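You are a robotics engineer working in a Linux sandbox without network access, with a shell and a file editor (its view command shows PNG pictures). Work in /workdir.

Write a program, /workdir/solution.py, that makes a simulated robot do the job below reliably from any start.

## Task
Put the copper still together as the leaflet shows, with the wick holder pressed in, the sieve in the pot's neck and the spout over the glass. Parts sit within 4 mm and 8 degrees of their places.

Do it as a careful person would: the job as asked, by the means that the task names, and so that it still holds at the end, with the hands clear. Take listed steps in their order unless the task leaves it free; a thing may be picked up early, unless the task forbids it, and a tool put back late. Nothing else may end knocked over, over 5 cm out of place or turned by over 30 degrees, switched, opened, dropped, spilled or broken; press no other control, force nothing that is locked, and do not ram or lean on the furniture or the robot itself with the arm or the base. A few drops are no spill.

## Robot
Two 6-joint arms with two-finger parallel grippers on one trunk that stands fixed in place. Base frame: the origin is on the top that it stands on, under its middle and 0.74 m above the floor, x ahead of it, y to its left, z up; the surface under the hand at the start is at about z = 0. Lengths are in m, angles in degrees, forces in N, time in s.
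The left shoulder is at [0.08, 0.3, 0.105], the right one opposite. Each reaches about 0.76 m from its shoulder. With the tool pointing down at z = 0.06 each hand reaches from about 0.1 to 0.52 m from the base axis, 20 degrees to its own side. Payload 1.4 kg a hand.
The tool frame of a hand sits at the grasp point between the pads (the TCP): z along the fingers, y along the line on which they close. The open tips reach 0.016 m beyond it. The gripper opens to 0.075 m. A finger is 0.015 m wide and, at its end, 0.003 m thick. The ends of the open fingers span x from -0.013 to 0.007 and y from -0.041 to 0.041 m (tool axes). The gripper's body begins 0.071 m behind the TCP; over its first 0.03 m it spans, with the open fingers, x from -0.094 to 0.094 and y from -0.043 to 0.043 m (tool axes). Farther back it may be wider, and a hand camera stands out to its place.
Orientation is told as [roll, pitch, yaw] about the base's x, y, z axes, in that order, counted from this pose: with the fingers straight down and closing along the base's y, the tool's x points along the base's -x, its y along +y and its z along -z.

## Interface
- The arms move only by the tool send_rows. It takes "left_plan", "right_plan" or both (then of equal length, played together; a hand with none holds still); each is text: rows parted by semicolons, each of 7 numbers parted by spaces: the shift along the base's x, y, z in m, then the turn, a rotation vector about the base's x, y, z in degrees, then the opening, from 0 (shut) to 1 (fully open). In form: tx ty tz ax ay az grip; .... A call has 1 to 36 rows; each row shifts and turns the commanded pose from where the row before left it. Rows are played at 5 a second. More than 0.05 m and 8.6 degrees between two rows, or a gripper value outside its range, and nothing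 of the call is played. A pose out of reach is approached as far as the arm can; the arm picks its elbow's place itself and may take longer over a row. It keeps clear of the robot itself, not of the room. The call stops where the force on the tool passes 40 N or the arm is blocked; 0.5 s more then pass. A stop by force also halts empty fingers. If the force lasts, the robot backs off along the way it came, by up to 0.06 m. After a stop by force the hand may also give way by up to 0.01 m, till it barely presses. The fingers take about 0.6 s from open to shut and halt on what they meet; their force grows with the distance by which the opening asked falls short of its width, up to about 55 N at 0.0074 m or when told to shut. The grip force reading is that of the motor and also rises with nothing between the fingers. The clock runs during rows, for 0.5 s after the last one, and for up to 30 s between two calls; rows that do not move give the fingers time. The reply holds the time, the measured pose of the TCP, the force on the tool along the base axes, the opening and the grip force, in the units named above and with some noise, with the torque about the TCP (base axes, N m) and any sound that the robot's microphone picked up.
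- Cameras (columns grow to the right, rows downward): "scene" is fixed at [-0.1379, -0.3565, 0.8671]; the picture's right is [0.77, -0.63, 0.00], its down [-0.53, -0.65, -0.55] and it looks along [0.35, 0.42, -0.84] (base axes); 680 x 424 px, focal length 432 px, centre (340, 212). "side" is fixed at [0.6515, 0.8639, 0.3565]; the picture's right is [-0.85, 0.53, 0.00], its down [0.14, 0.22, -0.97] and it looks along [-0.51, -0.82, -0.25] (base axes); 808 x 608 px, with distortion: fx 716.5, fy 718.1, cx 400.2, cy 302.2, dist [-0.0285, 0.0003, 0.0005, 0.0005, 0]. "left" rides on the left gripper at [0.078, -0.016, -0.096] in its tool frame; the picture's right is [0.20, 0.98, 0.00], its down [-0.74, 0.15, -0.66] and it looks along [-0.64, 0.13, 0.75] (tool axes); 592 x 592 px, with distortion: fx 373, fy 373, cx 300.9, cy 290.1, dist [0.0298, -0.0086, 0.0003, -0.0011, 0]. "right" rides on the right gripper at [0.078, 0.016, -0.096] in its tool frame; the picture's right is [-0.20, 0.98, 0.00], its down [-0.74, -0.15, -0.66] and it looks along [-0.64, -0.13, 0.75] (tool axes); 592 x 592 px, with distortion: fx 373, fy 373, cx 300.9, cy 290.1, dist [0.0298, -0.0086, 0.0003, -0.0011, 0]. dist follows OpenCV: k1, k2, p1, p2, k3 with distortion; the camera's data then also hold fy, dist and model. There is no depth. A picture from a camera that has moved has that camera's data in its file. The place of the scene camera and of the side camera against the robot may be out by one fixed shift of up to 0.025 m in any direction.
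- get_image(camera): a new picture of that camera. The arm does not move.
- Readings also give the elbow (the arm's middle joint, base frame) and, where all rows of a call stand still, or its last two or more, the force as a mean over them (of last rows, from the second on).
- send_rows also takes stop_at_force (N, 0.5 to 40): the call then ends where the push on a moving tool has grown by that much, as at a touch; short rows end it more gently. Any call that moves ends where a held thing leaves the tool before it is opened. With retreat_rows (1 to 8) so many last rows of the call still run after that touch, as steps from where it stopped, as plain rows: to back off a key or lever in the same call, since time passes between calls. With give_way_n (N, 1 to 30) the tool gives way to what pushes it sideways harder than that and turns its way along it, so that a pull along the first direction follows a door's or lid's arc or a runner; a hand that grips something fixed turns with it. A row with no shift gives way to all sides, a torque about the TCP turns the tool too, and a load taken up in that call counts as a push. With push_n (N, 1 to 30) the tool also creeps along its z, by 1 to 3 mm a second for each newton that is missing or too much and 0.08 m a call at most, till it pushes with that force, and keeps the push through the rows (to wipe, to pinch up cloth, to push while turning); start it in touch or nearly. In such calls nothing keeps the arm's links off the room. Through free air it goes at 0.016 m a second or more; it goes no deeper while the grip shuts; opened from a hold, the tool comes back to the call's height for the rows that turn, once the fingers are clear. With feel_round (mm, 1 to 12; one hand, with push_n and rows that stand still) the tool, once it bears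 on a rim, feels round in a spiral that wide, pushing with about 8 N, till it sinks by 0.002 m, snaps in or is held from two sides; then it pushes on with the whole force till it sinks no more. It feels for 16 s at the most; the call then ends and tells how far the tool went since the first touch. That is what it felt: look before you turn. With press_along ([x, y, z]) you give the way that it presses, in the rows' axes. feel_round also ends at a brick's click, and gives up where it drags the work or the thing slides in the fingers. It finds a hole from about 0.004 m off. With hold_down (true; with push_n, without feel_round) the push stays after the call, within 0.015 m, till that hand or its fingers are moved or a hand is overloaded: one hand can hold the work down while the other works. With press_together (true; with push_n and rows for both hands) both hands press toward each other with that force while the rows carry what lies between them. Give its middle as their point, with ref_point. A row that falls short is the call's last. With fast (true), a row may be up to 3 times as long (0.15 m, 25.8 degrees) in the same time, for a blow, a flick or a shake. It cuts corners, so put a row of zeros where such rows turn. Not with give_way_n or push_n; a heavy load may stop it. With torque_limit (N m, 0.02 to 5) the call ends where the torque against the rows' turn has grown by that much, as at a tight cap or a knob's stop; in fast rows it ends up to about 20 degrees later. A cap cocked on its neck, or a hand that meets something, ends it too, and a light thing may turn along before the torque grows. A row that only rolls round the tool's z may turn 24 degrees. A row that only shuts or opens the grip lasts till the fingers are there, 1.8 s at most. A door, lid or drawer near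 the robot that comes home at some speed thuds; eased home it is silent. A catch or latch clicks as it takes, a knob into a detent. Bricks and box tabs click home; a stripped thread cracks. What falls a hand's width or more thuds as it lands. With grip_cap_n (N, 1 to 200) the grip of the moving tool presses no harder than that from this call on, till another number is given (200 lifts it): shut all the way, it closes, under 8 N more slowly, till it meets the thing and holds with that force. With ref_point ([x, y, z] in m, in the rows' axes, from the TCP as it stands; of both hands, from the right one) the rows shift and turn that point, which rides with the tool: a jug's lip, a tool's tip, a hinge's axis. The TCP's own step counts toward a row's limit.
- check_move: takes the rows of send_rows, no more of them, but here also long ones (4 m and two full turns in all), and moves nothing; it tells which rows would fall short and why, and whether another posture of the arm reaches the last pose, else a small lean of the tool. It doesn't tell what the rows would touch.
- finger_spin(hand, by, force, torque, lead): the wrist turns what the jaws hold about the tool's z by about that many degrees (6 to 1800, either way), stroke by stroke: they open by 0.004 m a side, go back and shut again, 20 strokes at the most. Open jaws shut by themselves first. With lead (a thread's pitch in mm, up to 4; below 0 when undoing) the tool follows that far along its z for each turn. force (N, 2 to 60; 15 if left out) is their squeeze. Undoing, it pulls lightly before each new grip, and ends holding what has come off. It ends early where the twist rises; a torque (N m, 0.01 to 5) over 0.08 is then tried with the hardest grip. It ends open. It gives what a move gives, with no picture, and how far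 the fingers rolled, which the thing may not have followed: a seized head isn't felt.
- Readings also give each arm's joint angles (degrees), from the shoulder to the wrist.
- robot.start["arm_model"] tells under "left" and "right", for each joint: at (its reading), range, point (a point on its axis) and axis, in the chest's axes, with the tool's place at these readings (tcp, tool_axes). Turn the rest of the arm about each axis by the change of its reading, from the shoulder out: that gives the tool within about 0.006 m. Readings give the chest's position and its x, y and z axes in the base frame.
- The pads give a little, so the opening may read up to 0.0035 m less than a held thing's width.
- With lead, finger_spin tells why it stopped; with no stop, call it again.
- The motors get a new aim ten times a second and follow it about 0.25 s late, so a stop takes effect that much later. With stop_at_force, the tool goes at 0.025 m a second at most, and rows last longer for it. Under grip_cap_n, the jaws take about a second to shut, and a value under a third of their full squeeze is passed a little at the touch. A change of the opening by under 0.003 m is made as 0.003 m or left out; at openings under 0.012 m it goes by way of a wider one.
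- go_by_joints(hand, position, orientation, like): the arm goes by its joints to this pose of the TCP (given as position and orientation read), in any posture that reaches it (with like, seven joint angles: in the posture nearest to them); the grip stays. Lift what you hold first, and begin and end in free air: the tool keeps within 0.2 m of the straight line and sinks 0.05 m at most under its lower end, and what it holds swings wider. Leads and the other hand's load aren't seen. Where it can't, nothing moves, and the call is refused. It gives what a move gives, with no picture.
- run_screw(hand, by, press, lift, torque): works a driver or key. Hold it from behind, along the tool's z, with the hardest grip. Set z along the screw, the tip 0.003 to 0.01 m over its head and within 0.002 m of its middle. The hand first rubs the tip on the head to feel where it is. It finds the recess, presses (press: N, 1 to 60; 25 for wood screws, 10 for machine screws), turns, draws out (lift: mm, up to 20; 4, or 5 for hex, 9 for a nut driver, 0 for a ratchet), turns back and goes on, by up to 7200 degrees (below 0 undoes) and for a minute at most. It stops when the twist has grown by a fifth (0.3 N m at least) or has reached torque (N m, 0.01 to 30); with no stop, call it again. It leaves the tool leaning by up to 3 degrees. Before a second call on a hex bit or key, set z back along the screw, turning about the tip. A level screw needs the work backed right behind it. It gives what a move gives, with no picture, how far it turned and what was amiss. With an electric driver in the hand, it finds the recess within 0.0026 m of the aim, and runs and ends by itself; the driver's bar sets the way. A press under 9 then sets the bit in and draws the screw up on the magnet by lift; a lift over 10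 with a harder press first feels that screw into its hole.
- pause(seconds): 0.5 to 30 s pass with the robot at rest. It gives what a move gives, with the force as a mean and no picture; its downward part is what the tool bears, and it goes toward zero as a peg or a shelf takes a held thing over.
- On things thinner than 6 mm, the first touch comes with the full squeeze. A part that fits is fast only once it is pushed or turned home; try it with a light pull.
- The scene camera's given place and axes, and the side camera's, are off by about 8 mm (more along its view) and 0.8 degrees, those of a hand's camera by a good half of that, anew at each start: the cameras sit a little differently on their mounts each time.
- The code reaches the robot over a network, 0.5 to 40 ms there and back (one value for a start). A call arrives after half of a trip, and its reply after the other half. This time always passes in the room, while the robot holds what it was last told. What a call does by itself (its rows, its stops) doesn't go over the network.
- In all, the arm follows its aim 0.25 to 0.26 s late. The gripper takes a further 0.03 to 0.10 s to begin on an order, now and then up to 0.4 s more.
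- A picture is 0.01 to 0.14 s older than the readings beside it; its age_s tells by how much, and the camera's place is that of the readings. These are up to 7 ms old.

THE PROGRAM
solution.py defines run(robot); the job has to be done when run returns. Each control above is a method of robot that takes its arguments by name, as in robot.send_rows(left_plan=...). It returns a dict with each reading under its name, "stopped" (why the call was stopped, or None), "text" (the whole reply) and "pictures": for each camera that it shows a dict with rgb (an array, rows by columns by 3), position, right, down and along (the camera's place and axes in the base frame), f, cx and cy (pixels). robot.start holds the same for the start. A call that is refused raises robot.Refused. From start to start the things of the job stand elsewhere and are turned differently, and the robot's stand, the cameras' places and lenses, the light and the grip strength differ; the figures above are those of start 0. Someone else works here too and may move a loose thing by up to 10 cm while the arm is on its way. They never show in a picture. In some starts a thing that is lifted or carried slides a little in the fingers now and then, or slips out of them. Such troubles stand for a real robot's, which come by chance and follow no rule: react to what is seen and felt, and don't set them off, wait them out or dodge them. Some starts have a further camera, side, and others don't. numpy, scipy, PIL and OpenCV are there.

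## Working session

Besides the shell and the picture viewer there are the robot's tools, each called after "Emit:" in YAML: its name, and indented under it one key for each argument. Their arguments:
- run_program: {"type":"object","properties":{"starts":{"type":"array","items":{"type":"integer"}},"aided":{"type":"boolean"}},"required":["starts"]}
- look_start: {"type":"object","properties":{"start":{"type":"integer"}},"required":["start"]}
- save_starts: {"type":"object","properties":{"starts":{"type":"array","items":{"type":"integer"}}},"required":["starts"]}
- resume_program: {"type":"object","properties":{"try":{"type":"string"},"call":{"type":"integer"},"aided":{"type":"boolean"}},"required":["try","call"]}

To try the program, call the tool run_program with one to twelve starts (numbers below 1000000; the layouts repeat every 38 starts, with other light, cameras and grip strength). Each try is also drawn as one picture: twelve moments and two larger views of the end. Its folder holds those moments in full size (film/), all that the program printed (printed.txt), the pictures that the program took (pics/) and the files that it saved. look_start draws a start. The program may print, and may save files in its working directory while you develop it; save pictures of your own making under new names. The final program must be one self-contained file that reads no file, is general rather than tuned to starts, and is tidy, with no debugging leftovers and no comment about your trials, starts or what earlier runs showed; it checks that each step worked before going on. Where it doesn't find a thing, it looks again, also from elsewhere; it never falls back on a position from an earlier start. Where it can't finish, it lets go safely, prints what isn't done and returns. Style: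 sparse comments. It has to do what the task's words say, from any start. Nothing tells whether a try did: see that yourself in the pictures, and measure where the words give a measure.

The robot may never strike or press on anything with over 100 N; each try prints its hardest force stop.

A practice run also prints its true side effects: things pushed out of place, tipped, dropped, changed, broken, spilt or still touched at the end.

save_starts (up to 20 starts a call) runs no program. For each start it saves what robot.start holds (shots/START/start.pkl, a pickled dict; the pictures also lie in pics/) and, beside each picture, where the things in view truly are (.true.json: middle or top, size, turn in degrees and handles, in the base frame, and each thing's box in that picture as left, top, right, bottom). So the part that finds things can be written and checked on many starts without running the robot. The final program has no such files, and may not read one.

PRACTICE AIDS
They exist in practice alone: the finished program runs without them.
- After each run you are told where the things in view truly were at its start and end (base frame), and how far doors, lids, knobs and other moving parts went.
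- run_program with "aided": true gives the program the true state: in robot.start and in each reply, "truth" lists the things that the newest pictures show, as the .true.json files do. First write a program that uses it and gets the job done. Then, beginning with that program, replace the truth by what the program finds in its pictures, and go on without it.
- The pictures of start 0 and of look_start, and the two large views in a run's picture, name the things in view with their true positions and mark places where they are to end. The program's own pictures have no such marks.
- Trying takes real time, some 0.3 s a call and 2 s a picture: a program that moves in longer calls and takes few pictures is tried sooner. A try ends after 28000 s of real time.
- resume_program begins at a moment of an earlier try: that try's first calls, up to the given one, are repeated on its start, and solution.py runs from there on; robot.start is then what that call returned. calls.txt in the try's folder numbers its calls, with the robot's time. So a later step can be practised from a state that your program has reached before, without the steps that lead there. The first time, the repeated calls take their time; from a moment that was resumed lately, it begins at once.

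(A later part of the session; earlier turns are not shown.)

```bash
cd /workdir && cat src/g_sight.py
```

```text
from f_net import *


# ---------------------------------------------------------------- fitting the models to a picture

ROWS = 448
NUMBER = {name: k for k, name in enumerate(SHAPES)}
OWNED = (OWNER[:, None] == np.arange(len(SHAPES))).astype(np.float32)
TURNS = {'board': 36, 'trivet': 24, 'pail': 18, 'pipe': 24}
TILTS = {'burner': (0, 90, 137, 180), 'wick': (90, 0, 62, 137), 'trivet': (0, 68, 180), 'pot': (0, 80, 118, 180),
         'sieve': (0, 113), 'column': (0, 90, 180), 'dome': (0, 80, 116), 'glass': (0, 90, 180), 'pail': (0, 90, 180),
         'coil': (90,), 'pipe': (0, 90), 'thermometer': (0, 57, 90, 180)}
ROLLS = {'trivet': (-30,), 'pail': (60, 120, 180, 240, 300), 'pipe': (90, -90)}
STAND = [LABELS.index('board rim'), LABELS.index('board stand')]
STANDING = np.array([0.02, 0.02, 0.1 * MM, 0.002, 0.002, 0.2])
LYING = np.array([0.02, 0.02, 2 * MM, 0.2, 0.2, 0.2])
ANYHOW = np.array([0.02, 0.02, 0.02, 0.3, 0.3, 0.3])
IN_HAND = np.r_[[1.5 * MM] * 3, [2 * DEG] * 3]
Outline = namedtuple('Outline', 'body points along channels')
Match = namedtuple('Match', 'score worst area')
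Find = namedtuple('Find', 'match pose doubt')


def sample(im, p, *channel):
    """Bilinear values of a picture at the points p (column, row)."""
    x, y = np.clip(p[..., 0], 0, im.shape[1] - 1.001), np.clip(p[..., 1], 0, im.shape[0] - 1.001)
    i, j = y.astype(int), x.astype(int)
    u, v = x - j, y - i
    return ((im[(i, j, *channel)] * (1 - u) + im[(i, j + 1, *channel)] * u) * (1 - v)
            + (im[(i + 1, j, *channel)] * (1 - u) + im[(i + 1, j + 1, *channel)] * u) * v)


def edgels(rgb):
    """Sub-pixel edge points: place, normal and contrast."""
    im = cv2.GaussianBlur(np.sqrt(rgb.astype(np.float32) / 255), (0, 0), 0.9)
    im = im @ np.array([[0.4, 1.3, 0.6], [0.5, -1.3, 0.6], [0.2, 0, -1.2]], np.float32)
    gx, gy = cv2.Scharr(im, -1, 1, 0, scale=1 / 32), cv2.Scharr(im, -1, 0, 1, scale=1 / 32)
    xx, yy, xy = ((a * b) @ np.ones(3, np.float32) for a, b in ((gx, gx), (gy, gy), (gx, gy)))
    size = np.sqrt((xx + yy + np.hypot(xx - yy, 2 * xy)) / 2)
    size[:4], size[-4:], size[:, :4], size[:, -4:] = 0, 0, 0, 0
    floor = max(0.005, 2.2 * float(np.median(size[::3, ::3])))
    y, x = np.nonzero(size > floor)
    angle = np.arctan2(2 * xy[y, x], xx[y, x] - yy[y, x]) / 2
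    n, p, mid = np.c_[np.cos(angle), np.sin(angle)], np.c_[x, y].astype(np.float32), size[y, x]
    step = n / abs(n).max(1, keepdims=True)
    a, b = sample(size, p - step), sample(size, p + step)
    ok = (mid > a) & (mid >= b) & (np.minimum(a, b) > 0)
    a, b, mid = np.log(a[ok]), np.log(b[ok]), np.log(mid[ok])
    return p[ok] + step[ok] * (0.5 * (a - b) / (a + b - 2 * mid - 1e-9))[:, None], n[ok], np.exp(mid) / floor


def doubled(n):
    return np.c_[n[:, 0] ** 2 - n[:, 1] ** 2, 2 * n[:, 0] * n[:, 1]]


def twists(frames):
    """Motions (shift at the origin, turn) per unit of each error, from frames at no error and at 1e-6 of each."""
    step = offset(frames[:1], frames[1:]) / 1e-6
    return np.c_[step[:, :3] + np.cross(frames[0, :3, 3], step[:, 3:]), step[:, 3:]].T


def attitudes(name, tilts):
    return [spin(1, angle * DEG) @ spin(2, roll * DEG) for angle in tilts
            for roll in (ROLLS.get(name, (0,)) if angle % 180 else (0,))]


def bulk(name):
    """The middle and the radius of what the thing is recognised by."""
    return (np.array([0.13, 0, 0.055]), 0.05) if name == 'board' else (SHAPES[name].centre, SHAPES[name].radius)


def lowest(name, T):
    balls = SHAPES[name].balls
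    return (apply(T, balls[:, :3])[..., 2] - balls[:, 3]).min(-1)


class Sight:
    """A picture from a hand camera, and the means to bring the world into line with it."""

    def __init__(self, world, arm, shot):
        self.world, self.arm, self.rng = world, arm, np.random.default_rng(0)
        self.focal, self.middle = shot['f'], np.array([shot['cx'], shot['cy']])
        K = np.array([[shot['f'], 0, shot['cx']], [0, shot.get('fy', shot['f']), shot['cy']], [0, 0, 1]])
        ideal = np.array([[shot['f'], 0, shot['cx']], [0, shot['f'], shot['cy']], [0, 0, 1]])
        self.size = np.array([shot['rgb'].shape[1], ROWS])
        maps = cv2.initUndistortRectifyMap(K, np.array(shot.get('dist', [0.0] * 5)), None, ideal, self.size, cv2.CV_32F)
        self.rgb = cv2.remap(shot['rgb'], *maps, cv2.INTER_LINEAR, borderMode=cv2.BORDER_REPLICATE)
        chance = segment(self.rgb, layers())
        self.labels = chance.argmax(-1)
        self.chance = np.dstack([chance, chance @ OWNED, 0 * chance[..., 0]])
        self.edges = edgels(self.rgb)
        self.aim()

    def aim(self):
        self.tool = self.arm.tool()
        self.camera = self.tool @ self.arm.lens()
        self.eye = self.camera[:3, 3]

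    def rays(self, pixels):
        return unit(np.c_[(pixels - self.middle) / self.focal, np.ones(len(pixels))]) @ self.camera[:3, :3].T

    def project(self, points):
        v = (points - self.eye) @ self.camera[:3, :3]
        return v[:, :2] / np.maximum(v[:, 2:], 0.01) * self.focal + self.middle

    def inside(self, pixels):
        return ((pixels > 4) & (pixels < self.size - 5)).all(1)

    def frame(self, body):
        return self.world.where(body) if body in SHAPES else fingers(self.tool, self.arm.gap)[body]

    def outlines(self, bodies):
        """The visible edge points of things (by name) and fingers (0, 1), and the net's channels on either side."""
        parts = []
        for k, body in enumerate(bodies):
            T = self.frame(body)
            eye = apply(inv(T), self.eye)
            for solid in SHAPES.get(body, FINGER).solids[:None if body in SHAPES else 2]:
                spacing = max(norm(solid.centre - eye) - 0.7 * solid.radius, 0.08) * 3 / self.focal
                points, along, out = solid.edges(eye, spacing)
                parts.append(np.c_[apply(T, points), along @ T[:3, :3].T, out @ T[:3, :3].T, np.full(len(points), k)])
        if not parts:
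            return []
        parts = np.concatenate(parts)
        parts = parts[self.inside(self.project(parts[:, :3])) & (parts[:, 2] > -MM)]
        to = parts[:, :3] + 0.06 * MM * parts[:, 6:9] - self.eye
        parts = parts[(self.world.cast(self.eye, unit(to))[0] > norm(to) - 0.2 * MM)
                      & ~self.world.behind_robot(self.arm, self.eye, unit(to), norm(to))]
        pixels, normals = self.place(parts[:, :3], parts[:, 3:6])
        sides = self.world.cast(self.eye, self.rays(np.r_[pixels - 1.2 * normals, pixels + 1.2 * normals]))[1].reshape(2, -1).T
        found = []
        for k, body in enumerate(bodies):
            mine, back = parts[:, 9] == k, inv(self.frame(body))
            if body in SHAPES:
                own, whole = OWNER[sides[mine]] == NUMBER[body], len(LABELS) + NUMBER[body]
            else:
                own, whole = sides[mine] == 1, 1
            channels = np.where(own.all(1, keepdims=True), sides[mine], np.where(own, whole, -1))
            if mine.sum() > 5:
                found.append(Outline(body, apply(back, parts[mine, :3]), parts[mine, 3:6] @ back[:3, :3].T, channels))
        return found

    def place(self, points, along):
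        pixels = self.project(points)
        return pixels, unit(self.project(points + 1e-5 * along) - pixels)[:, ::-1] * [-1, 1]

    def to_labels(self, pixels, normals, channels, reach):
        """How far along each normal the net's labels change as the model's do, and how clearly."""
        steps = np.arange(-8, 9) * reach / 6
        p = (pixels[:, None] + steps[:, None] * normals[:, None] - 0.5) / 2
        f = sample(self.chance, p, channels[:, :1]) - sample(self.chance, p, channels[:, 1:])
        fall, at = np.maximum(f[:, :-1] - f[:, 1:], 0), (steps[1:] + steps[:-1]) / 2
        smooth = fall[:, :-2] + 1.5 * fall[:, 1:-1] + fall[:, 2:]
        peak = 1 + (smooth * np.exp(-(at[1:-1] / reach) ** 2)).argmax(1)
        fall *= abs(np.arange(16) - peak[:, None]) <= max(1, 16 / reach)
        height = fall.sum(1)
        return fall @ at / (height + 1e-9), np.minimum(height, 1) ** 2

    def to_edges(self, pixels, normals, sigma):
        """The same for the edges in the picture, each of which goes to its nearest model point."""
        p, n, contrast = self.edges
        scale = 2 * (sigma + 1)
        far, to = cKDTree(np.c_[pixels, scale * doubled(normals)]).query(
            np.c_[p, scale * doubled(n)], distance_upper_bound=2.5 * sigma + 2)
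        ok = np.isfinite(far)
        to = to[ok]
        miss = dot(p[ok] - pixels[to], normals[to])
        weight = np.minimum(contrast[ok] / 4, 1) * np.exp(-0.5 * (miss / sigma) ** 2 - (1 - dot(n[ok], normals[to]) ** 2) / 0.05)
        total = np.bincount(to, weight, len(pixels))
        return np.bincount(to, weight * miss, len(pixels)) / (total + 1e-9), np.minimum(total / 3, 1)

    def motions(self, bodies):
        """For each body, how it moves against the camera with each number of the world's state."""
        world, found, tools = self.world, {}, {}
        for arm in {self.arm, *filter(None, map(world.holder, bodies))}:
            errors = arm.error + 1e-6 * np.eye(25, 24, -1)
            frames, tools[arm] = arm.tool(error=errors), np.zeros((6, len(world.cov)))
            tools[arm][:, world.slots[arm.hand]] = twists(frames)
            if arm is self.arm:
                camera = np.zeros((6, len(world.cov)))
                camera[:, world.slots[arm.hand]] = twists(frames @ arm.lens(errors))
        for body in bodies:
            arm = world.holder(body) if body in SHAPES else self.arm
            found[body] = (tools[arm] if arm else 0) - camera
            if body in SHAPES:
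                frames = nudge(world.poses[body], 1e-6 * np.eye(7, 6, -1))
                found[body][:, world.slots[body]] = twists(arm.tool() @ frames if arm else frames)
        return found

    def rates(self, points, normals):
        """How far each point's image moves along its normal with each component of a motion."""
        v = (points - self.eye) @ self.camera[:3, :3]
        g = self.focal / v[:, 2:] * np.c_[normals, -dot(normals, v[:, :2]) / v[:, 2]] @ self.camera[:3, :3].T
        return np.c_[g, np.cross(points, g)]

    def doubt(self, name):
        """The standard deviation of the thing's place in the picture, in pixels."""
        rows = self.rates(np.tile(self.world.centre(name), (2, 1)), np.eye(2)) @ self.motions([name])[name]
        return np.sqrt(np.trace(rows @ self.world.cov @ rows.T))

    def fit(self, bodies, rounds, cov, before=None):
        """Moves the world's state to suit the picture. A round is a reach for the labels and a sigma for the edges."""
        world = self.world
        before, x = before or (world.state(), np.zeros(len(cov)))
        motions, H = self.motions(bodies), 0 * cov
        for reach, sigma in rounds:
            outlines = self.outlines(bodies)
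            for _ in range(3 if outlines else 0):
                frames = [self.frame(o.body) for o in outlines]
                points = np.concatenate([apply(T, o.points) for T, o in zip(frames, outlines)])
                pixels, normals = self.place(points, np.concatenate([o.along @ T[:3, :3].T for T, o in zip(frames, outlines)]))
                channels = np.concatenate([o.channels for o in outlines])
                weight, pull = np.zeros((2, len(points)))
                some = channels[:, 0] != channels[:, 1]
                miss, clear = self.to_labels(pixels[some], normals[some], channels[some], reach)
                weight[some] = clear / (1 + (miss / (0.6 * reach - 1.3)) ** 2) ** 2 * min(0.1, 0.5 / reach) * LABEL_TRUST
                pull[some] = weight[some] * miss
                if sigma:
                    miss, clear = self.to_edges(pixels, normals, sigma)
                    weight, pull = weight + 0.18 * clear / sigma ** 2, pull + 0.18 * clear / sigma ** 2 * miss
                rates, H, g, first = self.rates(points, normals), 0 * cov, 0 * x, 0
                for o in outlines:
                    rows = slice(first, first := first + len(o.points))
                    share = {0: 0.3, 1: 0.3, 'leaflet': 0.3, 'board': 2}.get(o.body, 1) / (1 + len(o.points) / 300)
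                    H += share * motions[o.body].T @ (rates[rows].T * weight[rows] @ rates[rows]) @ motions[o.body]
                    g += share * motions[o.body].T @ (pull[rows] @ rates[rows])
                x = np.linalg.solve(np.eye(len(x)) + cov @ H, cov @ (g + H @ x))
                world.restore(before, x)
                self.aim()
        return (before, x), H

    # ------------------------------------------------------------ how well a pose suits the picture

    def probes(self, name, low, high):
        """Some of the net's pixels in a window: the chances there, their rays, their shares and the free depth."""
        pad = 0.2 * (high - low).max() + 6
        (left, top), (right, bottom) = np.clip([low - pad, high + pad], 0, self.size - 1).astype(int) // 2
        labels = self.labels[top:bottom + 1, left:right + 1]
        strata = np.where(OWNER[labels] == NUMBER[name], labels, 0)
        cells, shares = [], []
        for stratum in np.unique(strata):
            every = np.argwhere(strata == stratum)
            cells.append(every[self.rng.permutation(len(every))[:120 if stratum else 450]] + [top, left])
            shares.append(np.full(len(cells[-1]), 4 * len(every) / len(cells[-1])))
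        cells, shares = np.concatenate(cells), np.concatenate(shares)
        rays, chance = self.rays(2 * cells[:, ::-1] + 0.5), self.chance[cells[:, 0], cells[:, 1]]
        depth = self.world.cast(self.eye, rays, [name])[0]
        unknown = [len(LABELS) + NUMBER[other] for other in SHAPES if other not in self.world.poses and other != name]
        hidden = np.maximum(chance[:, [1, *unknown]].sum(1), self.world.behind_robot(self.arm, self.eye, rays, np.minimum(depth, 0.6)))
        own = chance[:, len(LABELS) + NUMBER[name]]
        return chance, rays, shares * (1 - 0.9 * hidden * (1 - own)), depth

    def match(self, name, T, probes):
        """The overlap of the thing at T with the net's labels, and the way from its middle to theirs."""
        chance, rays, shares, depth = probes
        t, kind = SHAPES[name].cast(T, self.eye, rays)
        kinds = np.flatnonzero(OWNER == NUMBER[name])
        drawn = (kind[:, None] == kinds) & (t < depth + 2 * MM)[:, None]
        drawn, seen = np.c_[drawn, drawn.any(1)], chance[:, [*kinds, len(LABELS) + NUMBER[name]]]
        both, either = shares @ (drawn * seen), shares @ np.maximum(drawn, seen) + 1e-6
        weights = np.sqrt(either) * np.r_[np.ones(len(kinds)), len(kinds)]
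        middles = [unit((shares * mask[:, -1]) @ rays) for mask in (drawn, seen)]
        return Match(weights @ (both / either) / weights.sum(), ((both + 25) / (either + 25)).min(), shares @ drawn[:, -1]), middles

    def extent(self, name, T):
        balls = SHAPES[name].balls[:, :3]
        pixels = self.project(apply(T, balls))
        return pixels.min(0), pixels.max(0), self.inside(pixels).mean()

    def check(self, name):
        T = self.world.where(name)
        low, high, _ = self.extent(name, T)
        if (high < 0).any() or (low > self.size).any() or (apply(T, SHAPES[name].centre) - self.eye) @ self.camera[:3, 2] < 0.02:
            return Match(0, 1, 0)
        return self.match(name, T, self.probes(name, low, high))[0]

    def level(self, rays, height):
        return self.eye + rays * np.minimum((height - self.eye[2]) / np.minimum(rays[..., 2:], -1e-3), 2)

    def blob(self, name):
        """The pixels of the largest patch that the net takes for the thing, or for the board's stand."""
        mask = (self.chance[..., STAND if name == 'board' else [len(LABELS) + NUMBER[name]]].sum(-1) > 0.5).astype(np.uint8)
        if name not in self.world.last_seen:
            spots = self.level(self.rays(2.0 * np.c_[columns, rows]), bulk(name)[0][2])
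            mask[rows, columns] = self.world.on_table(spots, 0.3 if name in FIXTURES else 0.1)
        if mask.sum() < 14:
            return None
        patches = cv2.connectedComponents(cv2.dilate(mask, np.ones((3 + int(mask.sum() ** 0.5 / 2),) * 2, np.uint8)))[1] * mask
        pixels = 2 * np.argwhere(patches == 1 + np.bincount(patches.ravel())[1:].argmax())[:, ::-1] + 0.5
        return pixels if len(pixels) >= 14 else None

    def guesses(self, name, tilts, floor, pixels, probes):
        """Poses under the patch, best first: at rest on a floor of that height, or else as far off as its size tells."""
        sight, found = self.rays(pixels.mean(0)[None])[0], []
        area = probes[2] @ probes[0][:, len(LABELS) + NUMBER[name]]
        for R in attitudes(name, tilts):
            count = TURNS.get(name, 1) if abs(R[2, 2]) > 0.999 else 16
            yaws = np.arange(count) * 2 * np.pi / count / (3 if name == 'trivet' and count > 16 else 1)
            for yaw in heading(self.world.where('board')) + np.array([-0.15, 0, 0.15]) if name == 'leaflet' else yaws:
                T = spin(2, yaw) @ R
                T = shift(UP * ((floor or 0) - lowest(name, T))) @ T
                centre = apply(T, bulk(name)[0])
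                T = shift((self.level(sight, centre[2]) - centre) * [1, 1, 0]) @ T
                for _ in range({'board': 0, 'leaflet': 5}.get(name, 2)):
                    match, (drawn, seen) = self.match(name, T, probes)
                    if match.area > 0 and floor is None:
                        T = shift(norm(apply(T, bulk(name)[0]) - self.eye) * (seen * np.sqrt(match.area / area) - drawn)) @ T
                    elif match.area > 0:
                        T = shift((self.level(seen, centre[2]) - self.level(drawn, centre[2])) * [1, 1, 0]) @ T
                found.append((self.match(name, T, probes)[0].score, T))
        found = [T for _, T in sorted(found, key=lambda pair: -pair[0]) if norm(T[:3, 3] - self.eye) < 0.8]
        if name == 'coil':
            return [T @ spin(2, turn) for T in found[:2] for turn in np.arange(3) * 2 * np.pi / 3]
        return found[:3]

    def polish(self, name, T, doubt, probes):
        """Fits the thing alone, from T on."""
        world, before = self.world, self.world.state()
        doubts = np.zeros(len(world.cov))
        world.poses[name], doubts[world.slots[name]] = T, doubt
        low, high, _ = self.extent(name, world.where(name))
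        self.fit([name], [(np.clip((high - low).max() / 6, 6, 30), 0), (6, 0)], np.diag(doubts ** 2))
        found = Find(self.match(name, world.where(name), probes)[0], world.poses[name], doubt)
        world.restore(before)
        return found

    def locate(self, name, pixels):
        """The pose that suits the patch best. Unlikely ones have to suit it clearly better."""
        window = (0 * self.size, self.size) if name in FIXTURES else (pixels.min(0), pixels.max(0))
        probes, best, tilts = self.probes(name, *window), Find(Match(0, 0, 0), None, None), TILTS.get(name, (0,))
        if name == 'pipe':
            ways = [((0,), 10.5 * MM, 0), ((90,), 0, 0.03)]
        else:
            ways = [(tilts, 0, 0)] if name in ('wick', 'thermometer') else [(tilts[:1], 0, 0), (tilts[1:], 0, 0.03)]
        if name in self.world.last_seen and name in PARTS:
            ways.append(({*tilts, 0, 30, 60, 150}, None, 0.04))
        for some, floor, margin in ways:
            if best.match.score > 0.88 - margin:
                break
            found = [self.polish(name, T, ANYHOW if floor is None else rest_doubt(name, T), probes)
                     for T in self.guesses(name, some, floor, pixels, probes)]
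            for find in sorted(found, key=lambda find: -find.match.score):
                if find.match.score > best.match.score + margin and lowest(name, find.pose) > -8 * MM:
                    best = find
                    break
        return best

    def regain(self, name):
        """Seeks the load anew between the fingers, in which it may have swung or slid."""
        world, down = self.world, -self.tool[2, :3] * [1, 0, 1]
        probes, pad = self.probes(name, 0 * self.size, self.size), shift(5 * MM * UP)
        starts = [shift(slid * down) @ pad @ spin(1, swung * DEG) @ inv(pad) @ world.poses[name]
                  for swung in range(-90, 91, 15) for slid in (0, 8 * MM, 16 * MM)]
        starts.sort(key=lambda T: -self.match(name, self.tool @ T, probes)[0].score)
        best = max((self.polish(name, T, 5 * IN_HAND * [1, 0.3, 1, 0.5, 1, 0.5], probes) for T in starts[:4]),
                   key=lambda find: find.match.score)
        return best if best.match.score > max(self.match(name, world.where(name), probes)[0].score + 0.1, 0.6) else None

    # ------------------------------------------------------------ taking the picture in

    def in_view(self, name):
        T, shape = self.world.where(name), SHAPES[name]
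        v = apply(inv(self.camera) @ T, shape.centre)
        return norm(v) - shape.radius < 0.65 and v[2] > 0.8 * abs(v[:2]).max() - 1.5 * shape.radius

    def rough(self, names, before):
        """Brings the middles of the things onto those of their patches."""
        world, (state, x) = self.world, before
        doubts = {name: self.doubt(name) for name in names}
        names = [name for name in names if doubts[name] > 3 and name != 'leaflet']
        for _ in range(2 if names else 0):
            motions, H, g = self.motions(names), 0 * world.cov, 0 * x
            for name in names:
                T, gate = world.where(name), min(3 * doubts[name], 70)
                low, high, shown = self.extent(name, T)
                if shown < 0.5:
                    continue
                probes = self.probes(name, low - gate, high + gate)
                match, middles = self.match(name, T, probes)
                drawn, seen = self.project(self.eye + np.array(middles))
                area = probes[2] @ probes[0][:, len(LABELS) + NUMBER[name]]
                if match.area > 60 and 0.45 < area / match.area < 2.2 and norm(seen - drawn) < gate + 8:
                    rows = self.rates(np.tile(world.centre(name), (2, 1)), np.eye(2)) @ motions[name]
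                    weight = 1 / (2 + np.sqrt(area) * (0.05 + 0.3 * abs(np.log(area / match.area)))) ** 2
                    H, g = H + weight * rows.T @ rows, g + weight * (seen - drawn) @ rows
            x = np.linalg.solve(np.eye(len(x)) + world.cov @ H, world.cov @ (g + H @ x))
            world.restore(state, x)
            self.aim()
        return (state, x), max([doubts[name] for name in names], default=0)

    def better(self, name, old):
        """A pose that suits the picture clearly better than the known one, or None."""
        world, pixels, (centre, radius) = self.world, self.blob(name), bulk(name)
        if pixels is None or (old.score > 0.2 and len(pixels) < 70) or (name == 'leaflet' and 'board' not in world.poses):
            return None
        spot = self.level(self.rays(pixels.mean(0)[None])[0], centre[2])
        if 0.25 < np.sqrt(4 * len(pixels)) * norm(spot - self.eye) / self.focal / radius < 2.4:
            world.clues[name] = spot
        elif name not in world.last_seen or len(pixels) < 70:
            return None
        if name in PARTS and not self.inside(np.r_[pixels - 1, pixels + 1]).all() and old.score > 0.2:
            return None
        match, T, _ = found = self.locate(name, pixels)
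        if match.score < max(0.6, old.score + 0.06) or not self.framed(name, T):
            return None
        if name in world.poses and old.area < 0.5 * match.area and proof(match) < world.proof[name]:
            if proof(match) < 0.5 or norm(apply(T, SHAPES[name].centre) - world.centre(name)) > 0.14:
                return None
        return found

    def framed(self, name, T):
        """Whether the picture holds enough of the thing to tell its pose."""
        if name == 'leaflet':
            corners = SHAPES[name].solids[0].corners
            return self.inside(self.project(apply(T, corners[corners[:, 2] == 0]))).all()
        return self.extent(name, T)[2] > 0.7

    def absorb(self, search=SHAPES):
        """Updates the world from the picture, seeking these things anew if need be. Returns how each thing matches."""
        world = self.world
        world.loosen(self.arm.hand, ARM_DOUBT * np.repeat([0.01, 0.25], [18, 6]))
        names = [name for name in world.poses if self.in_view(name)]
        hand, before = [] if self.arm.load else [0, 1], (world.state(), np.zeros(len(world.cov)))
        if world.cov.diagonal()[world.slots[self.arm.hand][6]] > (2 * MM) ** 2:
            before, _ = self.fit(hand, [(40, 0), (20, 0), (8, 0)], world.cov, before)
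        before, doubt = self.rough(names, before)
        before, _ = self.fit(names + hand, [(30, 0), (16, 0), (7, 0)][-1 - (doubt > 5) - (doubt > 15):], world.cov, before)
        matches, rounds = {name: self.check(name) for name in names}, [(6, 2), (4, 1.2)]
        for name in search:
            old = matches.get(name, Match(0, 0, 0))
            if (old.score > 0.75 and old.worst > 0.35) or world.holder(name) not in (None, self.arm):
                continue
            if found := self.regain(name) if world.holder(name) else self.better(name, old):
                world.put(name, found.pose, found.doubt)
                before[0][1][name], before[1][world.slots[name]] = found.pose, 0
                matches[name], rounds = self.check(name), [(14, 0), (7, 0), *rounds[-2:]]
        names = [name for name, match in matches.items() if match.score > 0.45]
        _, H = self.fit(names + hand, rounds, world.cov, before)
        cov = np.linalg.solve(np.eye(len(H)) + world.cov @ H, world.cov)
        world.cov = (cov + cov.T) / 2
        for name in names:
            matches[name] = self.check(name)
            world.proof[name] = max(world.proof[name], proof(matches[name]))
            world.loosen(name, [0.08 * MM, 0.08 * MM, 0, 0, 0, 0.0003])
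        return matches


def proof(match):
    return match.score * min(1, np.sqrt(match.area / 600))


def rest_doubt(name, T):
    if name == 'leaflet':
        return np.array([0.03, 0.03, 2 * MM, 0.01, 0.01, 0.2])
    if name == 'pipe' and T[2, 2] > 0.9:
        return np.array([0.02, 0.02, 0.5 * MM, 0.015, 0.015, 0.2])
    return STANDING if abs(T[2, 2]) > 0.999 else LYING


LABEL_TRUST = 1.0
```

```bash
cd /workdir && cat src/h_plan.py dev/wrap.py
```

```text
from g_sight import *


# ---------------------------------------------------------------- where the parts belong

# What each part sits on, where on it, and how far it is let down into it (mm).
SEATS = {
    'burner': ('board', (0, 0, 20), 7),
    'wick': ('burner', (0, 0, 20.8), 9.2),
    'trivet': ('board', (0, 0, 20), 12),
    'pot': ('trivet', (0, 0, 60.2), 7.7),
    'sieve': ('pot', (0, 0, 71), 18.7),
    'column': ('pot', (0, 0, 78.3), 11.6),
    'dome': ('column', (0, 0, 45), 11.8),
    'glass': ('board', (196, 0, 20), 5),
    'pail': ('board', (130, 0, 70), 14),
    'coil': ('pail', (0, 0, 2.5), 30.5),
    'pipe': ('dome', (0, 0, -19.2), 12),
    'thermometer': ('pipe', (0, 0, 116.5), 16.2),
}
FOLDS = {'trivet': 3, 'pail': 1, 'pipe': 1}


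def seat(world, name):
    base, at, _ = SEATS[name]
    p = apply(world.where(base), np.array(at) * MM)
    if name != 'pipe':
        return shift(p) @ spin(2, heading(world.where('board')))
    neck, cup = apply(world.where('dome'), [0, 0, 74 * MM]), apply(world.where('coil'), [0, 0, 122 * MM])
    way = unit((cup - neck) * [1, 1, 0])
    spare = (cup - neck) @ way - 130 * MM
    return shift(np.r_[neck[:2], p[2]] + 0.3 * spare * way) @ spin(2, np.arctan2(way[1], way[0]))


def headroom(name):
    """How far above its seat the part is clear of everything."""
    return (87.2 if name == 'coil' else SEATS[name][2]) * MM


def turned_like(name, T, model):
    """T turned about its axis to the model's heading, as far as the part's symmetry allows."""
    angle = heading(inv(T) @ model)
    pitch = 2 * np.pi / FOLDS[name] if name in FOLDS else 1e-6
    return T @ spin(2, pitch * np.round(angle / pitch))


def unrolled(name, T):
    if name in FOLDS:
        return T
    return pose((spin(2, np.arctan2(T[1, 2], T[0, 2])) @ spin(1, tilt(T)))[:3, :3], T[:3, 3])


# ---------------------------------------------------------------- grips

Zone = namedtuple('Zone', 'width spots cost frame wall turns', defaults=(0, np.eye(4), 0, (0,)))
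Grips = namedtuple('Grips', 'frames widths depths costs grace')
BACK, LIFT = 45 * MM, 25 * MM


def on_arc(index):
    path = SHAPES['pipe'].solids[2].path
    way = path[index + 1] - path[index - 1]
    return shift(path[index]) @ spin(1, np.arctan2(way[0], way[2]))


def askew(name):
    """Zones in which the jaws take a small turned part by two opposite corners."""
    rz = SHAPES[name].solids[0].rz
    rz = np.r_[rz, rz * [-1, 1]]
    for angle in DEG * np.arange(15, 91, 15):
        along = rz @ [np.cos(angle), np.sin(angle)]
        a, b = rz[along > along.max() - 1e-6].mean(0), rz[along < along.min() + 1e-6].mean(0)
        if np.ptp(along) > 0.88 * norm(a - b):
            yield Zone(np.ptp(along) / MM, [(0, 11.5)], 3, shift([0, *(a + b) / 2]) @ spin(0, angle))


# The jaws close across the z axis of a zone's frame, or across a wall round it.
# A spot is a height along that axis and how far beyond the TCP it is held (mm).
ZONES = {
    'burner': [Zone(47.8, [(14, 8), (15, 11), (17, 11), (10, 3)])],
    'wick': [Zone(22, [(15, 11), (18, 11), (17, 8)]), *askew('wick')],
    'trivet': [Zone(10.2, [(63, 3)], wall=42.8, turns=range(0, 120, 15)),
               Zone(7.2, [(35, 6)], 3, shift([0, 0.043, 0]), turns=range(0, 360, 30)),
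               *(Zone(9.8, [(0, 4)], 3, spin(2, a * DEG) @ shift([0.0428, 0, 0.063]) @ spin(0, np.pi / 2), turns=(0, 180))
                 for a in (0, 30, 60))],
    'pot': [Zone(48, [(81, 0), (83, 6), (80, 10)])],
    'sieve': [Zone(12.2, [(29, 4), (30, 9), (32, 11)]), Zone(39.6, [(1.2, 10)], 3)],
    'column': [Zone(47.8, [(42, 0), (44, 7), (30, 0)])],
    'dome': [Zone(19, [(67, 4), (68, 9)]), Zone(58.8, [(29, 2)], 2)],
    'glass': [Zone(39.8, [(27, 0), (29, 6), (20, 3)])],
    'pail': [Zone(3.9, [(83, 7)], wall=35.5, turns=range(0, 360, 15)), Zone(71, [(62, 5)], 1, turns=range(0, 360, 15))],
    'coil': [Zone(18, [(102.5, 8), (105, 10), (108, 4)]), Zone(50.6, [(62, -3), (62, 6)], 2), Zone(10, [(22, 8)], 4)],
    'pipe': [*(Zone(9.6, [(0, depth)], cost, on_arc(k), turns=range(0, 360, 30))
               for k, cost in ((12, 0.5), (17, 0), (22, 0.2)) for depth in (2, 12.5)),
             Zone(12.2, [(122, 4)], 1.5, turns=range(0, 360, 30))],
    'thermometer': [Zone(29.8, [(24.7, 3), (24.7, 8), (23, 11.5), (21, 12)]), *askew('thermometer')],
}
PAD = np.array([(x, 0, z) for z in np.arange(15.5, -35, -4)
                for x in np.linspace(0.71 * z - 16, 6.5, int(7 - z / 5))]) * MM


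@cache
def grips(name):
    """The tool's poses in the part's frame at which the hand fits round it."""
    shape, arm, found = SHAPES[name], Arm('left'), []
    rolls = spin(2, np.arange(6) * np.pi / 3 if name == 'coil' else np.zeros(1))

    def distance(frames, points):
        points = apply(frames, points)
        return np.min([shape.distance(apply(T, points.reshape(-1, 3))) for T in rolls], 0).reshape(points.shape[:2])

    for zone in ZONES[name]:
        leans = np.arange(-180, 180, 15 if name == 'pipe' or zone.cost > 2 else 7.5)
        height, depth, side, turn, lean = np.array([(*spot, side, turn, lean) for spot in zone.spots for turn in zone.turns
                                                    for side in {zone.wall, -zone.wall} for lean in leans]).T
        frames = (zone.frame @ spin(2, turn * DEG) @ shift(np.c_[0 * side, side, height] * MM) @ spin(1, lean * DEG)
                  @ pose(DOWN) @ shift(np.c_[4 * (side != 0), 0 * side, -depth] * MM))
        width = zone.width * MM
        gap = min(width + (22 if zone.wall else 16) * MM, FULL)
        balls, pads = arm.hand_balls(gap), PAD + [0, width / 2 + (3.5 if zone.wall else 0.8) * MM, 0]
        ok, least = np.ones(len(frames), bool), np.where(balls[:, 3] < 11 * MM, min(4 * MM, (gap - width) / 3), 8 * MM)
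        for back in (0, 0.012, 0.025):
            ok[ok] = (distance(frames[ok] @ shift(-back * UP), balls[:, :3]) - balls[:, 3] > least).all(1)
        ok[ok] = distance(frames[ok], np.r_[pads, pads * [1, -1, 1]]).min(1) > 0
        v = apply(inv(frames @ arm.lens()), [[0, 0, 0]])[:, 0]
        unseen = np.clip(abs(v[:, 1] / np.maximum(v[:, 2], MM) + 0.2) - 0.4, 0, 0.6)
        cost = zone.cost + 0.5 * (depth / 11) ** 2 + unseen + (lean / (30 if zone.wall else 150)) ** 2
        found.append([frames[ok], np.full(ok.sum(), width), depth[ok] * MM, cost[ok], np.zeros(ok.sum())])
    return Grips(*map(np.concatenate, zip(*found)))


# ---------------------------------------------------------------- plans

Move = namedtuple('Move', 'name arm width gap depth take leave lay_by')
Care = namedtuple('Care', 'play clearance room')
EASY, TIGHT = Care(14 * MM, 4 * MM, 3 * DEG), Care(8 * MM, 2 * MM, 2 * DEG)
LAYS = {name: [spin(1, angle * DEG) for angle in {'wick': (0, 90), 'coil': (90,), 'thermometer': (57, 90, 100)}.get(name, (0,))]
        for name in PARTS}
LAYS['pipe'] = [spin(0, np.pi / 2), spin(0, -np.pi / 2)]
UNDERSIDE = np.r_[LINK_BALLS[3], CAMERA_BALLS, FINGER_BALLS[[0, 1, -6]]]


def opening(width, care):
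    return min(max(width, 10 * MM) + care.play, FULL)


def stations(arm, tools, lift):
    """The postures at the part, drawn back from it, and raised."""
    return arm.solve(np.array([tools, tools @ shift(-BACK * UP), shift(lift * UP) @ tools]))


class Place:
    """A pose of a part, and what it costs each arm to hold it there with each grip and turn."""

    def __init__(self, world, name, T, lift, choice, care, without=()):
        self.world, self.lift, self.choice, self.care, self.without = world, lift, choice, care, [name, *without]
        count = FOLDS.get(name, 24 if abs(T[2, 2]) > 0.99 else 48)
        self.turned, self.centre = T @ spin(2, np.arange(count) * 2 * np.pi / count), apply(T, SHAPES[name].centre)
        self.cost, self.checked = np.full((2, len(choice.frames), count), np.inf, np.float32), [False, False]
        rows = np.einsum('tj,gjk->gtk', self.turned[:, 2], choice.frames)
        low = rows[..., :3] @ UNDERSIDE[:, :3].T + rows[..., 3:] - UNDERSIDE[:, 3]
        low[..., -3:] -= abs(rows[..., 1:2]) * choice.widths[:, None, None] / 2
        grip, turn = np.nonzero(low.min(-1) > -3 * MM * choice.grace[:, None])
        tools = self.turned[turn] @ choice.frames[grip]
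        for k, arm in enumerate(world.arms.values()):
            reach = norm(tools[:, :2, 3] - foot(arm.hand)[:2])
            near = np.flatnonzero(reach < 0.76)
            near = near[room(arm.solve(tools[near])) > 0]
            spare = room(stations(arm, tools[near], lift)).min(0)
            cost = 2 * np.maximum(1 - spare / (15 * DEG), 0) ** 2 + (reach[near] / 0.5) ** 2
            self.cost[k, grip[near], turn[near]] = np.where(spare > care.room * (1 - choice.grace[grip[near]]), cost, np.inf)
        self.best = self.cost.min(2)
        points = apply(shift(LIFT / 2 * UP) @ T, SHAPES[name].balls[:, :3])
        if (world.gaps(points, SHAPES[name].balls[:, 3], [*self.without, *FIXTURES, *earlier(name)]) < -MM).any():
            self.best, self.checked = self.best + np.inf, [True, True]

    def check(self, k):
        """Adds the cost of coming close to other things."""
        arm = list(self.world.arms.values())[k]
        for width in np.unique(self.choice.widths):
            grip, turn = np.nonzero(np.isfinite(self.cost[k]) & (self.choice.widths == width)[:, None])
            at, back, raised = stations(arm, self.turned[turn] @ self.choice.frames[grip], self.lift)
            spare, least = np.full(len(at), FAR), self.care.clearance - 6 * MM * self.choice.grace[grip]
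            for q in (at, back, (at + back) / 2, raised):
                for some in np.array_split(np.flatnonzero(spare > least), len(at) // 300 + 1):
                    if len(some):
                        spare[some] = np.minimum(spare[some], self.world.clearance(
                            arm, q[some], opening(width, self.care), self.without, alone=True, tips=2.5))
            self.cost[k, grip, turn] += np.where(spare > least, 3 * np.maximum(1 - spare / 0.022, 0) ** 2, np.inf)
        self.best, self.checked[k] = self.cost.min(2), True

    def tool(self, k, grip):
        return self.turned[self.cost[k, grip].argmin()] @ self.choice.frames[grip]


def earlier(name):
    return PARTS[:PARTS.index(name)]


def lay_bys(world, name, count, avoid):
    """Poses on free parts of the table, clear of some points, in which the part can be put down."""
    grid = apply(world.where('board'), np.mgrid[-0.48:0.6:0.015, -0.27:0.33:0.015, 0.005:0.006].reshape(3, -1).T)
    taken = np.min([world.gaps(grid + z * UP, 0, [name], table=False) for z in (0, 0.025, 0.055)], 0) < 8 * MM
    taken |= ~world.on_table(grid, -0.03)
    cells, shape = grid[~taken, :2], SHAPES[name]
    reach = np.sort([norm(cells - foot(hand)[:2]) for hand in SIDE], 0)
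    free = np.min([cKDTree(grid[taken, :2]).query(cells)[0], reach[0] - 0.11, norm(cells) - 0.08], 0)
    worth = 10 * np.minimum(free, 0.11) - 4 * abs(reach[0] - 0.35) - 3 * np.maximum(reach[1] - 0.45, 0)
    size = max(norm(apply(R, shape.balls[:, :3] - shape.centre)[:, :2]).max() for R in LAYS[name])
    worth[(free < size + 0.01) | (reach[0] < 0.17)] = -np.inf
    for point in avoid:
        worth[norm(cells - point[:2]) < size + 0.13] = -np.inf
    found = []
    for _ in range(count):
        if worth.max() == -np.inf:
            break
        cell = cells[worth.argmax()]
        worth[norm(cells - cell) < 0.28 / np.sqrt(count)] = -np.inf
        for R in LAYS[name]:
            for yaw in np.arange(0, 360 / FOLDS.get(name, 1), 30 if name in FOLDS or abs(R[2, 2]) < 0.999 else 360):
                T = spin(2, yaw * DEG) @ R
                found.append(shift([*cell - apply(T, shape.centre)[:2], -lowest(name, T)]) @ T)
    return found


def cheapest(places, goals, in_hand, price):
    """The cheapest moves to one of the first places, each as (from, arm, grip, to), and their cost."""
    costs, legs, source, best = np.array([place.best for place in places]), [], None, ([], np.inf)
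    for _ in range(4):
        down = (in_hand + costs).reshape(len(places), -1)
        legs.append((down.argmin(1), source))
        if down[:goals].min() < best[1]:
            moves, to = [], down[:goals].min(1).argmin()
            for how, origin in legs[::-1]:
                k, grip = divmod(how[to], costs.shape[2])
                moves.insert(0, (None if origin is None else origin[k, grip], k, grip, to))
                to = moves[0][0]
            best = moves, down[:goals].min()
        up = down.min(1)[:, None, None] + costs + price
        up[:goals] = np.inf
        source, in_hand = up.argmin(0), up.min(0)
    return best


def plan(world, name, care, shunned=(), without=(), avoid=()):
    """The first move on the part's way to its seat, or else to a place clear of the points to avoid, and the whole cost."""
    arms, holder, choice = list(world.arms.values()), world.holder(name), grips(name)
    price, start, found = choice.costs + 4, None, (None, np.inf)
    for tried in shunned:
        price = price + 4 * (norm(offset(choice.frames, tried)[:, 3:]) < 20 * DEG)
    if holder:
        choice = Grips(*(np.r_[a, [b]] for a, b in zip(choice, (inv(world.poses[name]), holder.gap + MM, 0, 0, 1))))
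        price = np.r_[price, np.inf]
    else:
        start = Place(world, name, unrolled(name, world.where(name)), LIFT, choice, care, without)
        for k in (0, 1):
            start.checked[k] or start.check(k)
        if start.best.min() == np.inf:
            return found
    in_hand = np.full((2, len(price)), np.inf) if holder else start.best + price
    if holder:
        in_hand[arms.index(holder), -1] = 6
    places = [] if len(avoid) else [Place(world, name, seat(world, name), headroom(name) + 0.015, choice, care, without)]
    for count, enough in ((0, 12), (6, 19), (24, np.inf)):
        places += [Place(world, name, T, LIFT, choice, care, without) for T in lay_bys(world, name, count, avoid)]
        while places:
            moves, cost = cheapest(places, len(places) if len(avoid) else 1, in_hand, price)
            open_points = [(places[j], k) for i, k, _, to in moves for j in (i, to) if j is not None and not places[j].checked[k]]
            if moves and not open_points:
                _, k, grip, to = moves[0]
                found = Move(name, arms[k], choice.widths[grip], opening(choice.widths[grip], care), choice.depths[grip],
                             start and start.tool(k, grip), places[to].tool(k, grip), to > 0 or len(avoid) > 0), cost
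            if not open_points:
                break
            open_points[0][0].check(open_points[0][1])
        if found[1] < enough:
            break
    return found


def next_move(world, name, shunned, stow):
    """The next move for the sake of this part: with it, or with another that is in the way. To stow is to put a load down."""
    loads = [arm.load for arm in world.arms.values() if arm.load]
    points = world.where('board')[None, :3, 3] if name in loads else np.array([world.centre(name), seat(world, name)[:3, 3]])

    def attempt(part, without=(), aside=False):
        for care in (EASY, TIGHT):
            if move := plan(world, part, care, shunned[part], without, points if aside or part != name else ())[0]:
                return move

    if move := loads and not stow and attempt(loads[0]) or attempt(loads[0] if loads else name, aside=bool(loads)):
        return move
    loose = [part for part in PARTS[PARTS.index(name) + 1:] if part in world.poses and not loads]
    nearness = {part: norm(apply(world.where(part), SHAPES[part].balls[:, :3])[:, None, :2] - points[:, :2]).min() for part in loose}
    loose = [part for part in sorted(loose, key=nearness.get) if nearness[part] < 0.16]
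    for count in range(1, len(loose) + 1):
        if attempt(name, loose[:count]):
            for part in loose[count - 1::-1]:
                if move := attempt(part):
                    return move
    raise Trouble(f'no way to bring the {name} to its place')


COLLAR, PROUD, STRADDLE, PUSH = 20.8 * MM, 12 * MM, 10 * MM, 32


def plan_press(world, name):
    """The arm, and the tool's pose from the top of the part, for a push with the fingertips."""
    yaw, lean = DEG * np.mgrid[0:360:15, -40:31:10].reshape(2, -1)
    frames = spin(2, yaw) @ spin(1, lean) @ pose(DOWN) @ shift(np.c_[5 * np.sign(lean), 0 * lean, 0 * lean - 15.5] * MM)
    tools, options = shift(apply(world.where(name), [0, 0, COLLAR])) @ frames, []
    for arm in world.arms.values():
        q = arm.solve(shift(np.array([-0.05, 0, BACK])[:, None, None] * UP) @ tools)
        spare = np.min([world.clearance(arm, some, STRADDLE, [name], alone=True) for some in q[1:]], 0)
        cost = (lean / 0.5) ** 2 + norm(tools[:, :2, 3] - foot(arm.hand)[:2]) - np.minimum(room(q).min(0), 0.2) * 5
        cost[(room(q).min(0) < 2 * DEG) | (spare < 4 * MM)] = np.inf
        options.append((cost.min(), arm, frames[cost.argmin()]))
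    cost, arm, frame = min(options, key=lambda option: option[0])
    if cost == np.inf:
        raise Trouble(f'no way to press the {name}')
    return arm, frame
"""Development only: runs the job with a log, snapshots and errors against the truth."""
import os; os.environ.setdefault('OPENBLAS_NUM_THREADS','1')
from truth import *
import still,pickle,time,traceback,functools,resource,glob,builtins
cv2.setNumThreads(1)
np.set_printoptions(precision=1,suppress=True,linewidth=250)
LOG=[None]
def log(*a):
    LOG[0]=LOG[0] or open('log.txt','a')
    builtins.print(*a,file=LOG[0],flush=True)
def say(*a): log('!!',*a)
still.print=say
class Spy:
    def __init__(s,robot): s.r=robot; s.start=robot.start; s.Refused=robot.Refused; s.n=0; s.pics=0; s.truth=robot.start.get('truth'); s.t=0; s.known={}
    def __getattr__(s,k):
        f=getattr(s.r,k)
        def call(**kw):
            s.n+=1; r=f(**kw)
            if k=='get_image': s.pics+=1; s.truth=r.get('truth'); s.shot=r['pictures'][kw['camera']]; s.known.update({NAMES[t['name']]:t for t in s.truth or [] if t['name'] in NAMES})
            else:
                s.t=r.get('t',s.t)
                if r.get('stopped'): log('   STOP',r['stopped'])
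                extra=[l for l in r['text'].split('\n') if 'sound' in l or 'heard' in l]
                if extra: log('   SOUND',extra)
            return r
        return call
def mid(n): return np.array([{'pail':.013,'pipe':.065}.get(n,0),0,(SHAPES[n].high[2])/2])
def errors(w,truth,names):
    out=[]
    for t in truth or []:
        n=NAMES.get(t['name'])
        if n in names and n in w.poses and n!='leaflet':
            T=w.where(n); out.append('%s%s/%.1f(%.1f)'%(n[:4],(1e3*(apply(T,mid(n))-t['centre'])).round(1),tilt(T)/DEG,t['tilt']))
    return ' '.join(out)
class Logged(Job):
    focus=None
    def __getstate__(s): return {k:v for k,v in s.__dict__.items() if k not in('robot','reply')}
    def look(s,arm,*a,**k):
        w=s.world; before=pickle.dumps(w); t=time.process_time(); known=set(w.poses)
        m=super().look(arm,*a,**k); r=s.robot
        os.makedirs('looks',exist_ok=True)
        pickle.dump(dict(before=before,after=pickle.dumps(w),hand=arm.hand,done=list(s.done),truth=r.truth,call=r.n,shot={k:v for k,v in r.shot.items() if k!='rgb'}),open('looks/%03d.pkl'%r.pics,'wb'))
        names=[s.focus,SEATS[s.focus][0]] if s.focus else list(set(w.poses)-known)
        log('  pic',r.pics,'c%d'%r.n,arm.hand[0],'%.1fs'%(time.process_time()-t),' '.join('%s:%.2f/%d'%(n[:4],m[n].score,m[n].area) for n in m if n in names or (m[n].score<.5 and m[n].area>100)),'|',errors(w,r.truth,names))
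        return m
    def advance(s,name,*a):
        s.focus=name; os.makedirs('snaps',exist_ok=True); pickle.dump(s,open('snaps/%04d_%s.pkl'%(s.robot.n,name),'wb'))
        log('ADVANCE',name,'call',s.robot.n,'t %.0f'%s.robot.t,'cpu %.0f'%time.process_time()); return super().advance(name,*a)
def traced(name):
    f=getattr(Job,name)
    def g(s,*a,**k):
        log(' ',name,*[x if isinstance(x,str) else x.hand if isinstance(x,Arm) else '' for x in a]); return f(s,*a,**k)
    setattr(Logged,name,g)
for n in('pick','lay','insert','release','inspect','press','drop','review','forget'):
    if hasattr(Job,n): traced(n)
_plan=still.next_move
def plan(world,name,*a):
    t=time.process_time(); m=_plan(world,name,*a)
    log('  plan',m.name,m.arm.hand,'w %.0f gap %.0f d %.0f'%(m.width*1e3,m.gap*1e3,m.depth*1e3),'lay' if m.lay_by else 'seat','lean',None if m.take is None else round(180-tilt(m.take)/DEG),round(180-tilt(m.leave)/DEG),'%.1fs'%(time.process_time()-t)); return m
still.next_move=plan
def finish(job):
    w=job.world; pickle.dump(job,open('end.pkl','wb'))
    print('t %.0f calls %d pics %d cpu %.0f MB %d'%(job.robot.t,job.robot.n,job.robot.pics,time.process_time(),resource.getrusage(0).ru_maxrss/1e3),'todo',[n for n in PARTS if n not in job.done][:3])
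def align(w,tr):
    n=[k for k in tr if k in w.poses and k!='leaflet']; A=np.array([apply(w.where(k),mid(k)) for k in n]); B=np.array([tr[k]['centre'] for k in n])
    R=Rotation.align_vectors((B-B.mean(0))*[1,1,0],(A-A.mean(0))*[1,1,0])[0]; E=R.apply(A-A.mean(0))-(B-B.mean(0))
    return ' '.join('%s %.0f/%.0f'%(k[:4],1e3*norm(e),tilt(w.where(k))/DEG-tr[k]['tilt']) for k,e in zip(n,E) if norm(e)>.0025 or abs(tilt(w.where(k))/DEG-tr[k]['tilt'])>5)
def survey(robot):
    spy=Spy(robot); job=Logged(spy)
    try:
        for arm in job.world.arms.values(): job.glide(arm,[DEG*np.array([0,15,70,70,0,0]),REST])
        job.find(FIXTURES,list(SHAPES))
    except Exception: log(traceback.format_exc()); print(traceback.format_exc()[-300:])
    print('off:',align(job.world,spy.known),'weak',{k:round(v,2) for k,v in job.world.proof.items() if v<.55}); finish(job)
def run(robot,snap=None):
    spy=Spy(robot)
    if snap:
        job=pickle.load(open(snap,'rb')); job.robot=spy; job.reply=robot.start
    else: job=Logged(spy)
    try: job.work()
    except Exception: log(traceback.format_exc()); print(traceback.format_exc()[-400:])
    finish(job)
class Aided(Logged):
    """Seeded with the fitted layout; loose things follow the truth."""
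    def seed(s):
        k=int(os.getcwd().split('start')[-1])%38; w=s.world
        for n,T in pickle.load(open('/workdir/data/poses.pkl','rb'))[k].items():
            w.put(n,T,[.001,.001,2e-4,.002,.002,.004] if abs(T[2,2])>.999 else [.001,.001,.0007,.05,.05,.05]); w.proof[n]=.9
        w.loosen('leaflet',[.002,.002,.002,.01,.01,.01])
    def look(s,arm,*a,**k):
        w=s.world; r=s.robot; f=r.get_image; reply=f(camera=arm.hand); r.get_image=lambda camera:reply
        for t in r.truth or []:
            n=NAMES.get(t['name'])
            if n not in PARTS: continue
            off=9 if n not in w.poses else norm(apply(w.where(n),mid(n))-t['centre'])
            if w.holder(n):
                if off>.02:
                    log('   DROPPED',n,errors(w,[t],[n])); w.holder(n).load=None; del w.poses[n]; off=9
                else: w.loosen(n,IN_HAND*(.2+off/.002))
            if not w.holder(n) and (off>.008 or abs(tilt(w.where(n))/DEG-t['tilt'])>15):
                log('   TRUTH',n,errors(w,[t],[n])); T=from_truth(t,{'coil':270}.get(n,180))
                if n in w.poses and abs(tilt(w.where(n))/DEG-t['tilt'])<3 and n not in FOLDS and t['tilt']>3: T=shift(t['centre']-apply(w.where(n),mid(n)))@w.where(n)
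                w.put(n,T,[.001,.001,.0007,.05,.05,.05])
            elif off>.0015 and not w.holder(n): w.loosen(n,LET_GO*.5)
            measure(w,n,t); w.proof[n]=.9
        absorb=Sight.absorb; Sight.absorb=lambda x,search:absorb(x,[]); forget=World.forget; World.forget=lambda *a:0; done=s.done
        try: return super().look(arm,*a,**k)
        finally: del r.get_image; Sight.absorb=absorb; World.forget=forget; s.done=done
    def watch(s,arm,doubt=0.25*IN_HAND):
        n=arm.load; s.world.loosen(n,doubt); s.look(arm)
        if not arm.load: s.friction[arm.hand].reload(s.unloaded[arm.hand]); raise Trouble(f'the {n} is not in the hand')
        return True
def measure(w,n,t):
    """Kalman update with the true centre, tilt and heading."""
    up=t['tilt']<4; a=w.holder(n)
    def h():
        T=w.where(n); v=list(apply(T,mid(n))-t['centre'])+(list(T[:2,2]) if up else [tilt(T)-t['tilt']*DEG])
        if n in FOLDS and up:
            per=2*np.pi/FOLDS[n]; v.append((heading(T)-t['yaw']*DEG+per/2)%per-per/2)
        return np.array(v)
    sd=np.r_[[.0007]*3,[max(t['tilt'],.7)*DEG]*2 if up else [.8*DEG],[1*DEG]*(n in FOLDS and up)]
    st=w.state(); h0=h(); idx=np.r_[w.slots[n],w.slots[a.hand] if a else []].astype(int); J=np.zeros((len(h0),len(w.cov)))
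    for i in idx:
        x=np.zeros(len(w.cov)); x[i]=1e-6; w.restore(st,x); J[:,i]=(h()-h0)/1e-6
    K=w.cov@J.T@np.linalg.inv(J@w.cov@J.T+np.diag(sd**2)); w.restore(st,-K@h0); c=w.cov-K@J@w.cov; w.cov=(c+c.T)/2
def aided(robot,snap=None,skip=()):
    spy=Spy(robot)
    if snap: job=pickle.load(open(snap,'rb')); job.robot=spy; job.reply=robot.start
    else: job=Aided(spy)
    try:
        if not snap:
            job.seed()
            for arm in job.world.arms.values(): job.glide(arm,[DEG*np.array([0,15,70,70,0,0]),REST])
            for arm in job.world.arms.values():
                P=apply(job.world.where('board'),[[0,0,.02],[.13,0,.07],[.2,0,.02]]); 
                for sp in(.36,.22):
                    q=choose_view(job.world,arm,P,np.ones(3),np.full(3,sp),job.rng)[1]
                    if q is not None: job.go(arm,q); job.look(arm)
                job.go(arm,REST)
        job.work()
    except Exception: log(traceback.format_exc()); print(traceback.format_exc()[-400:])
    finish(job)
```

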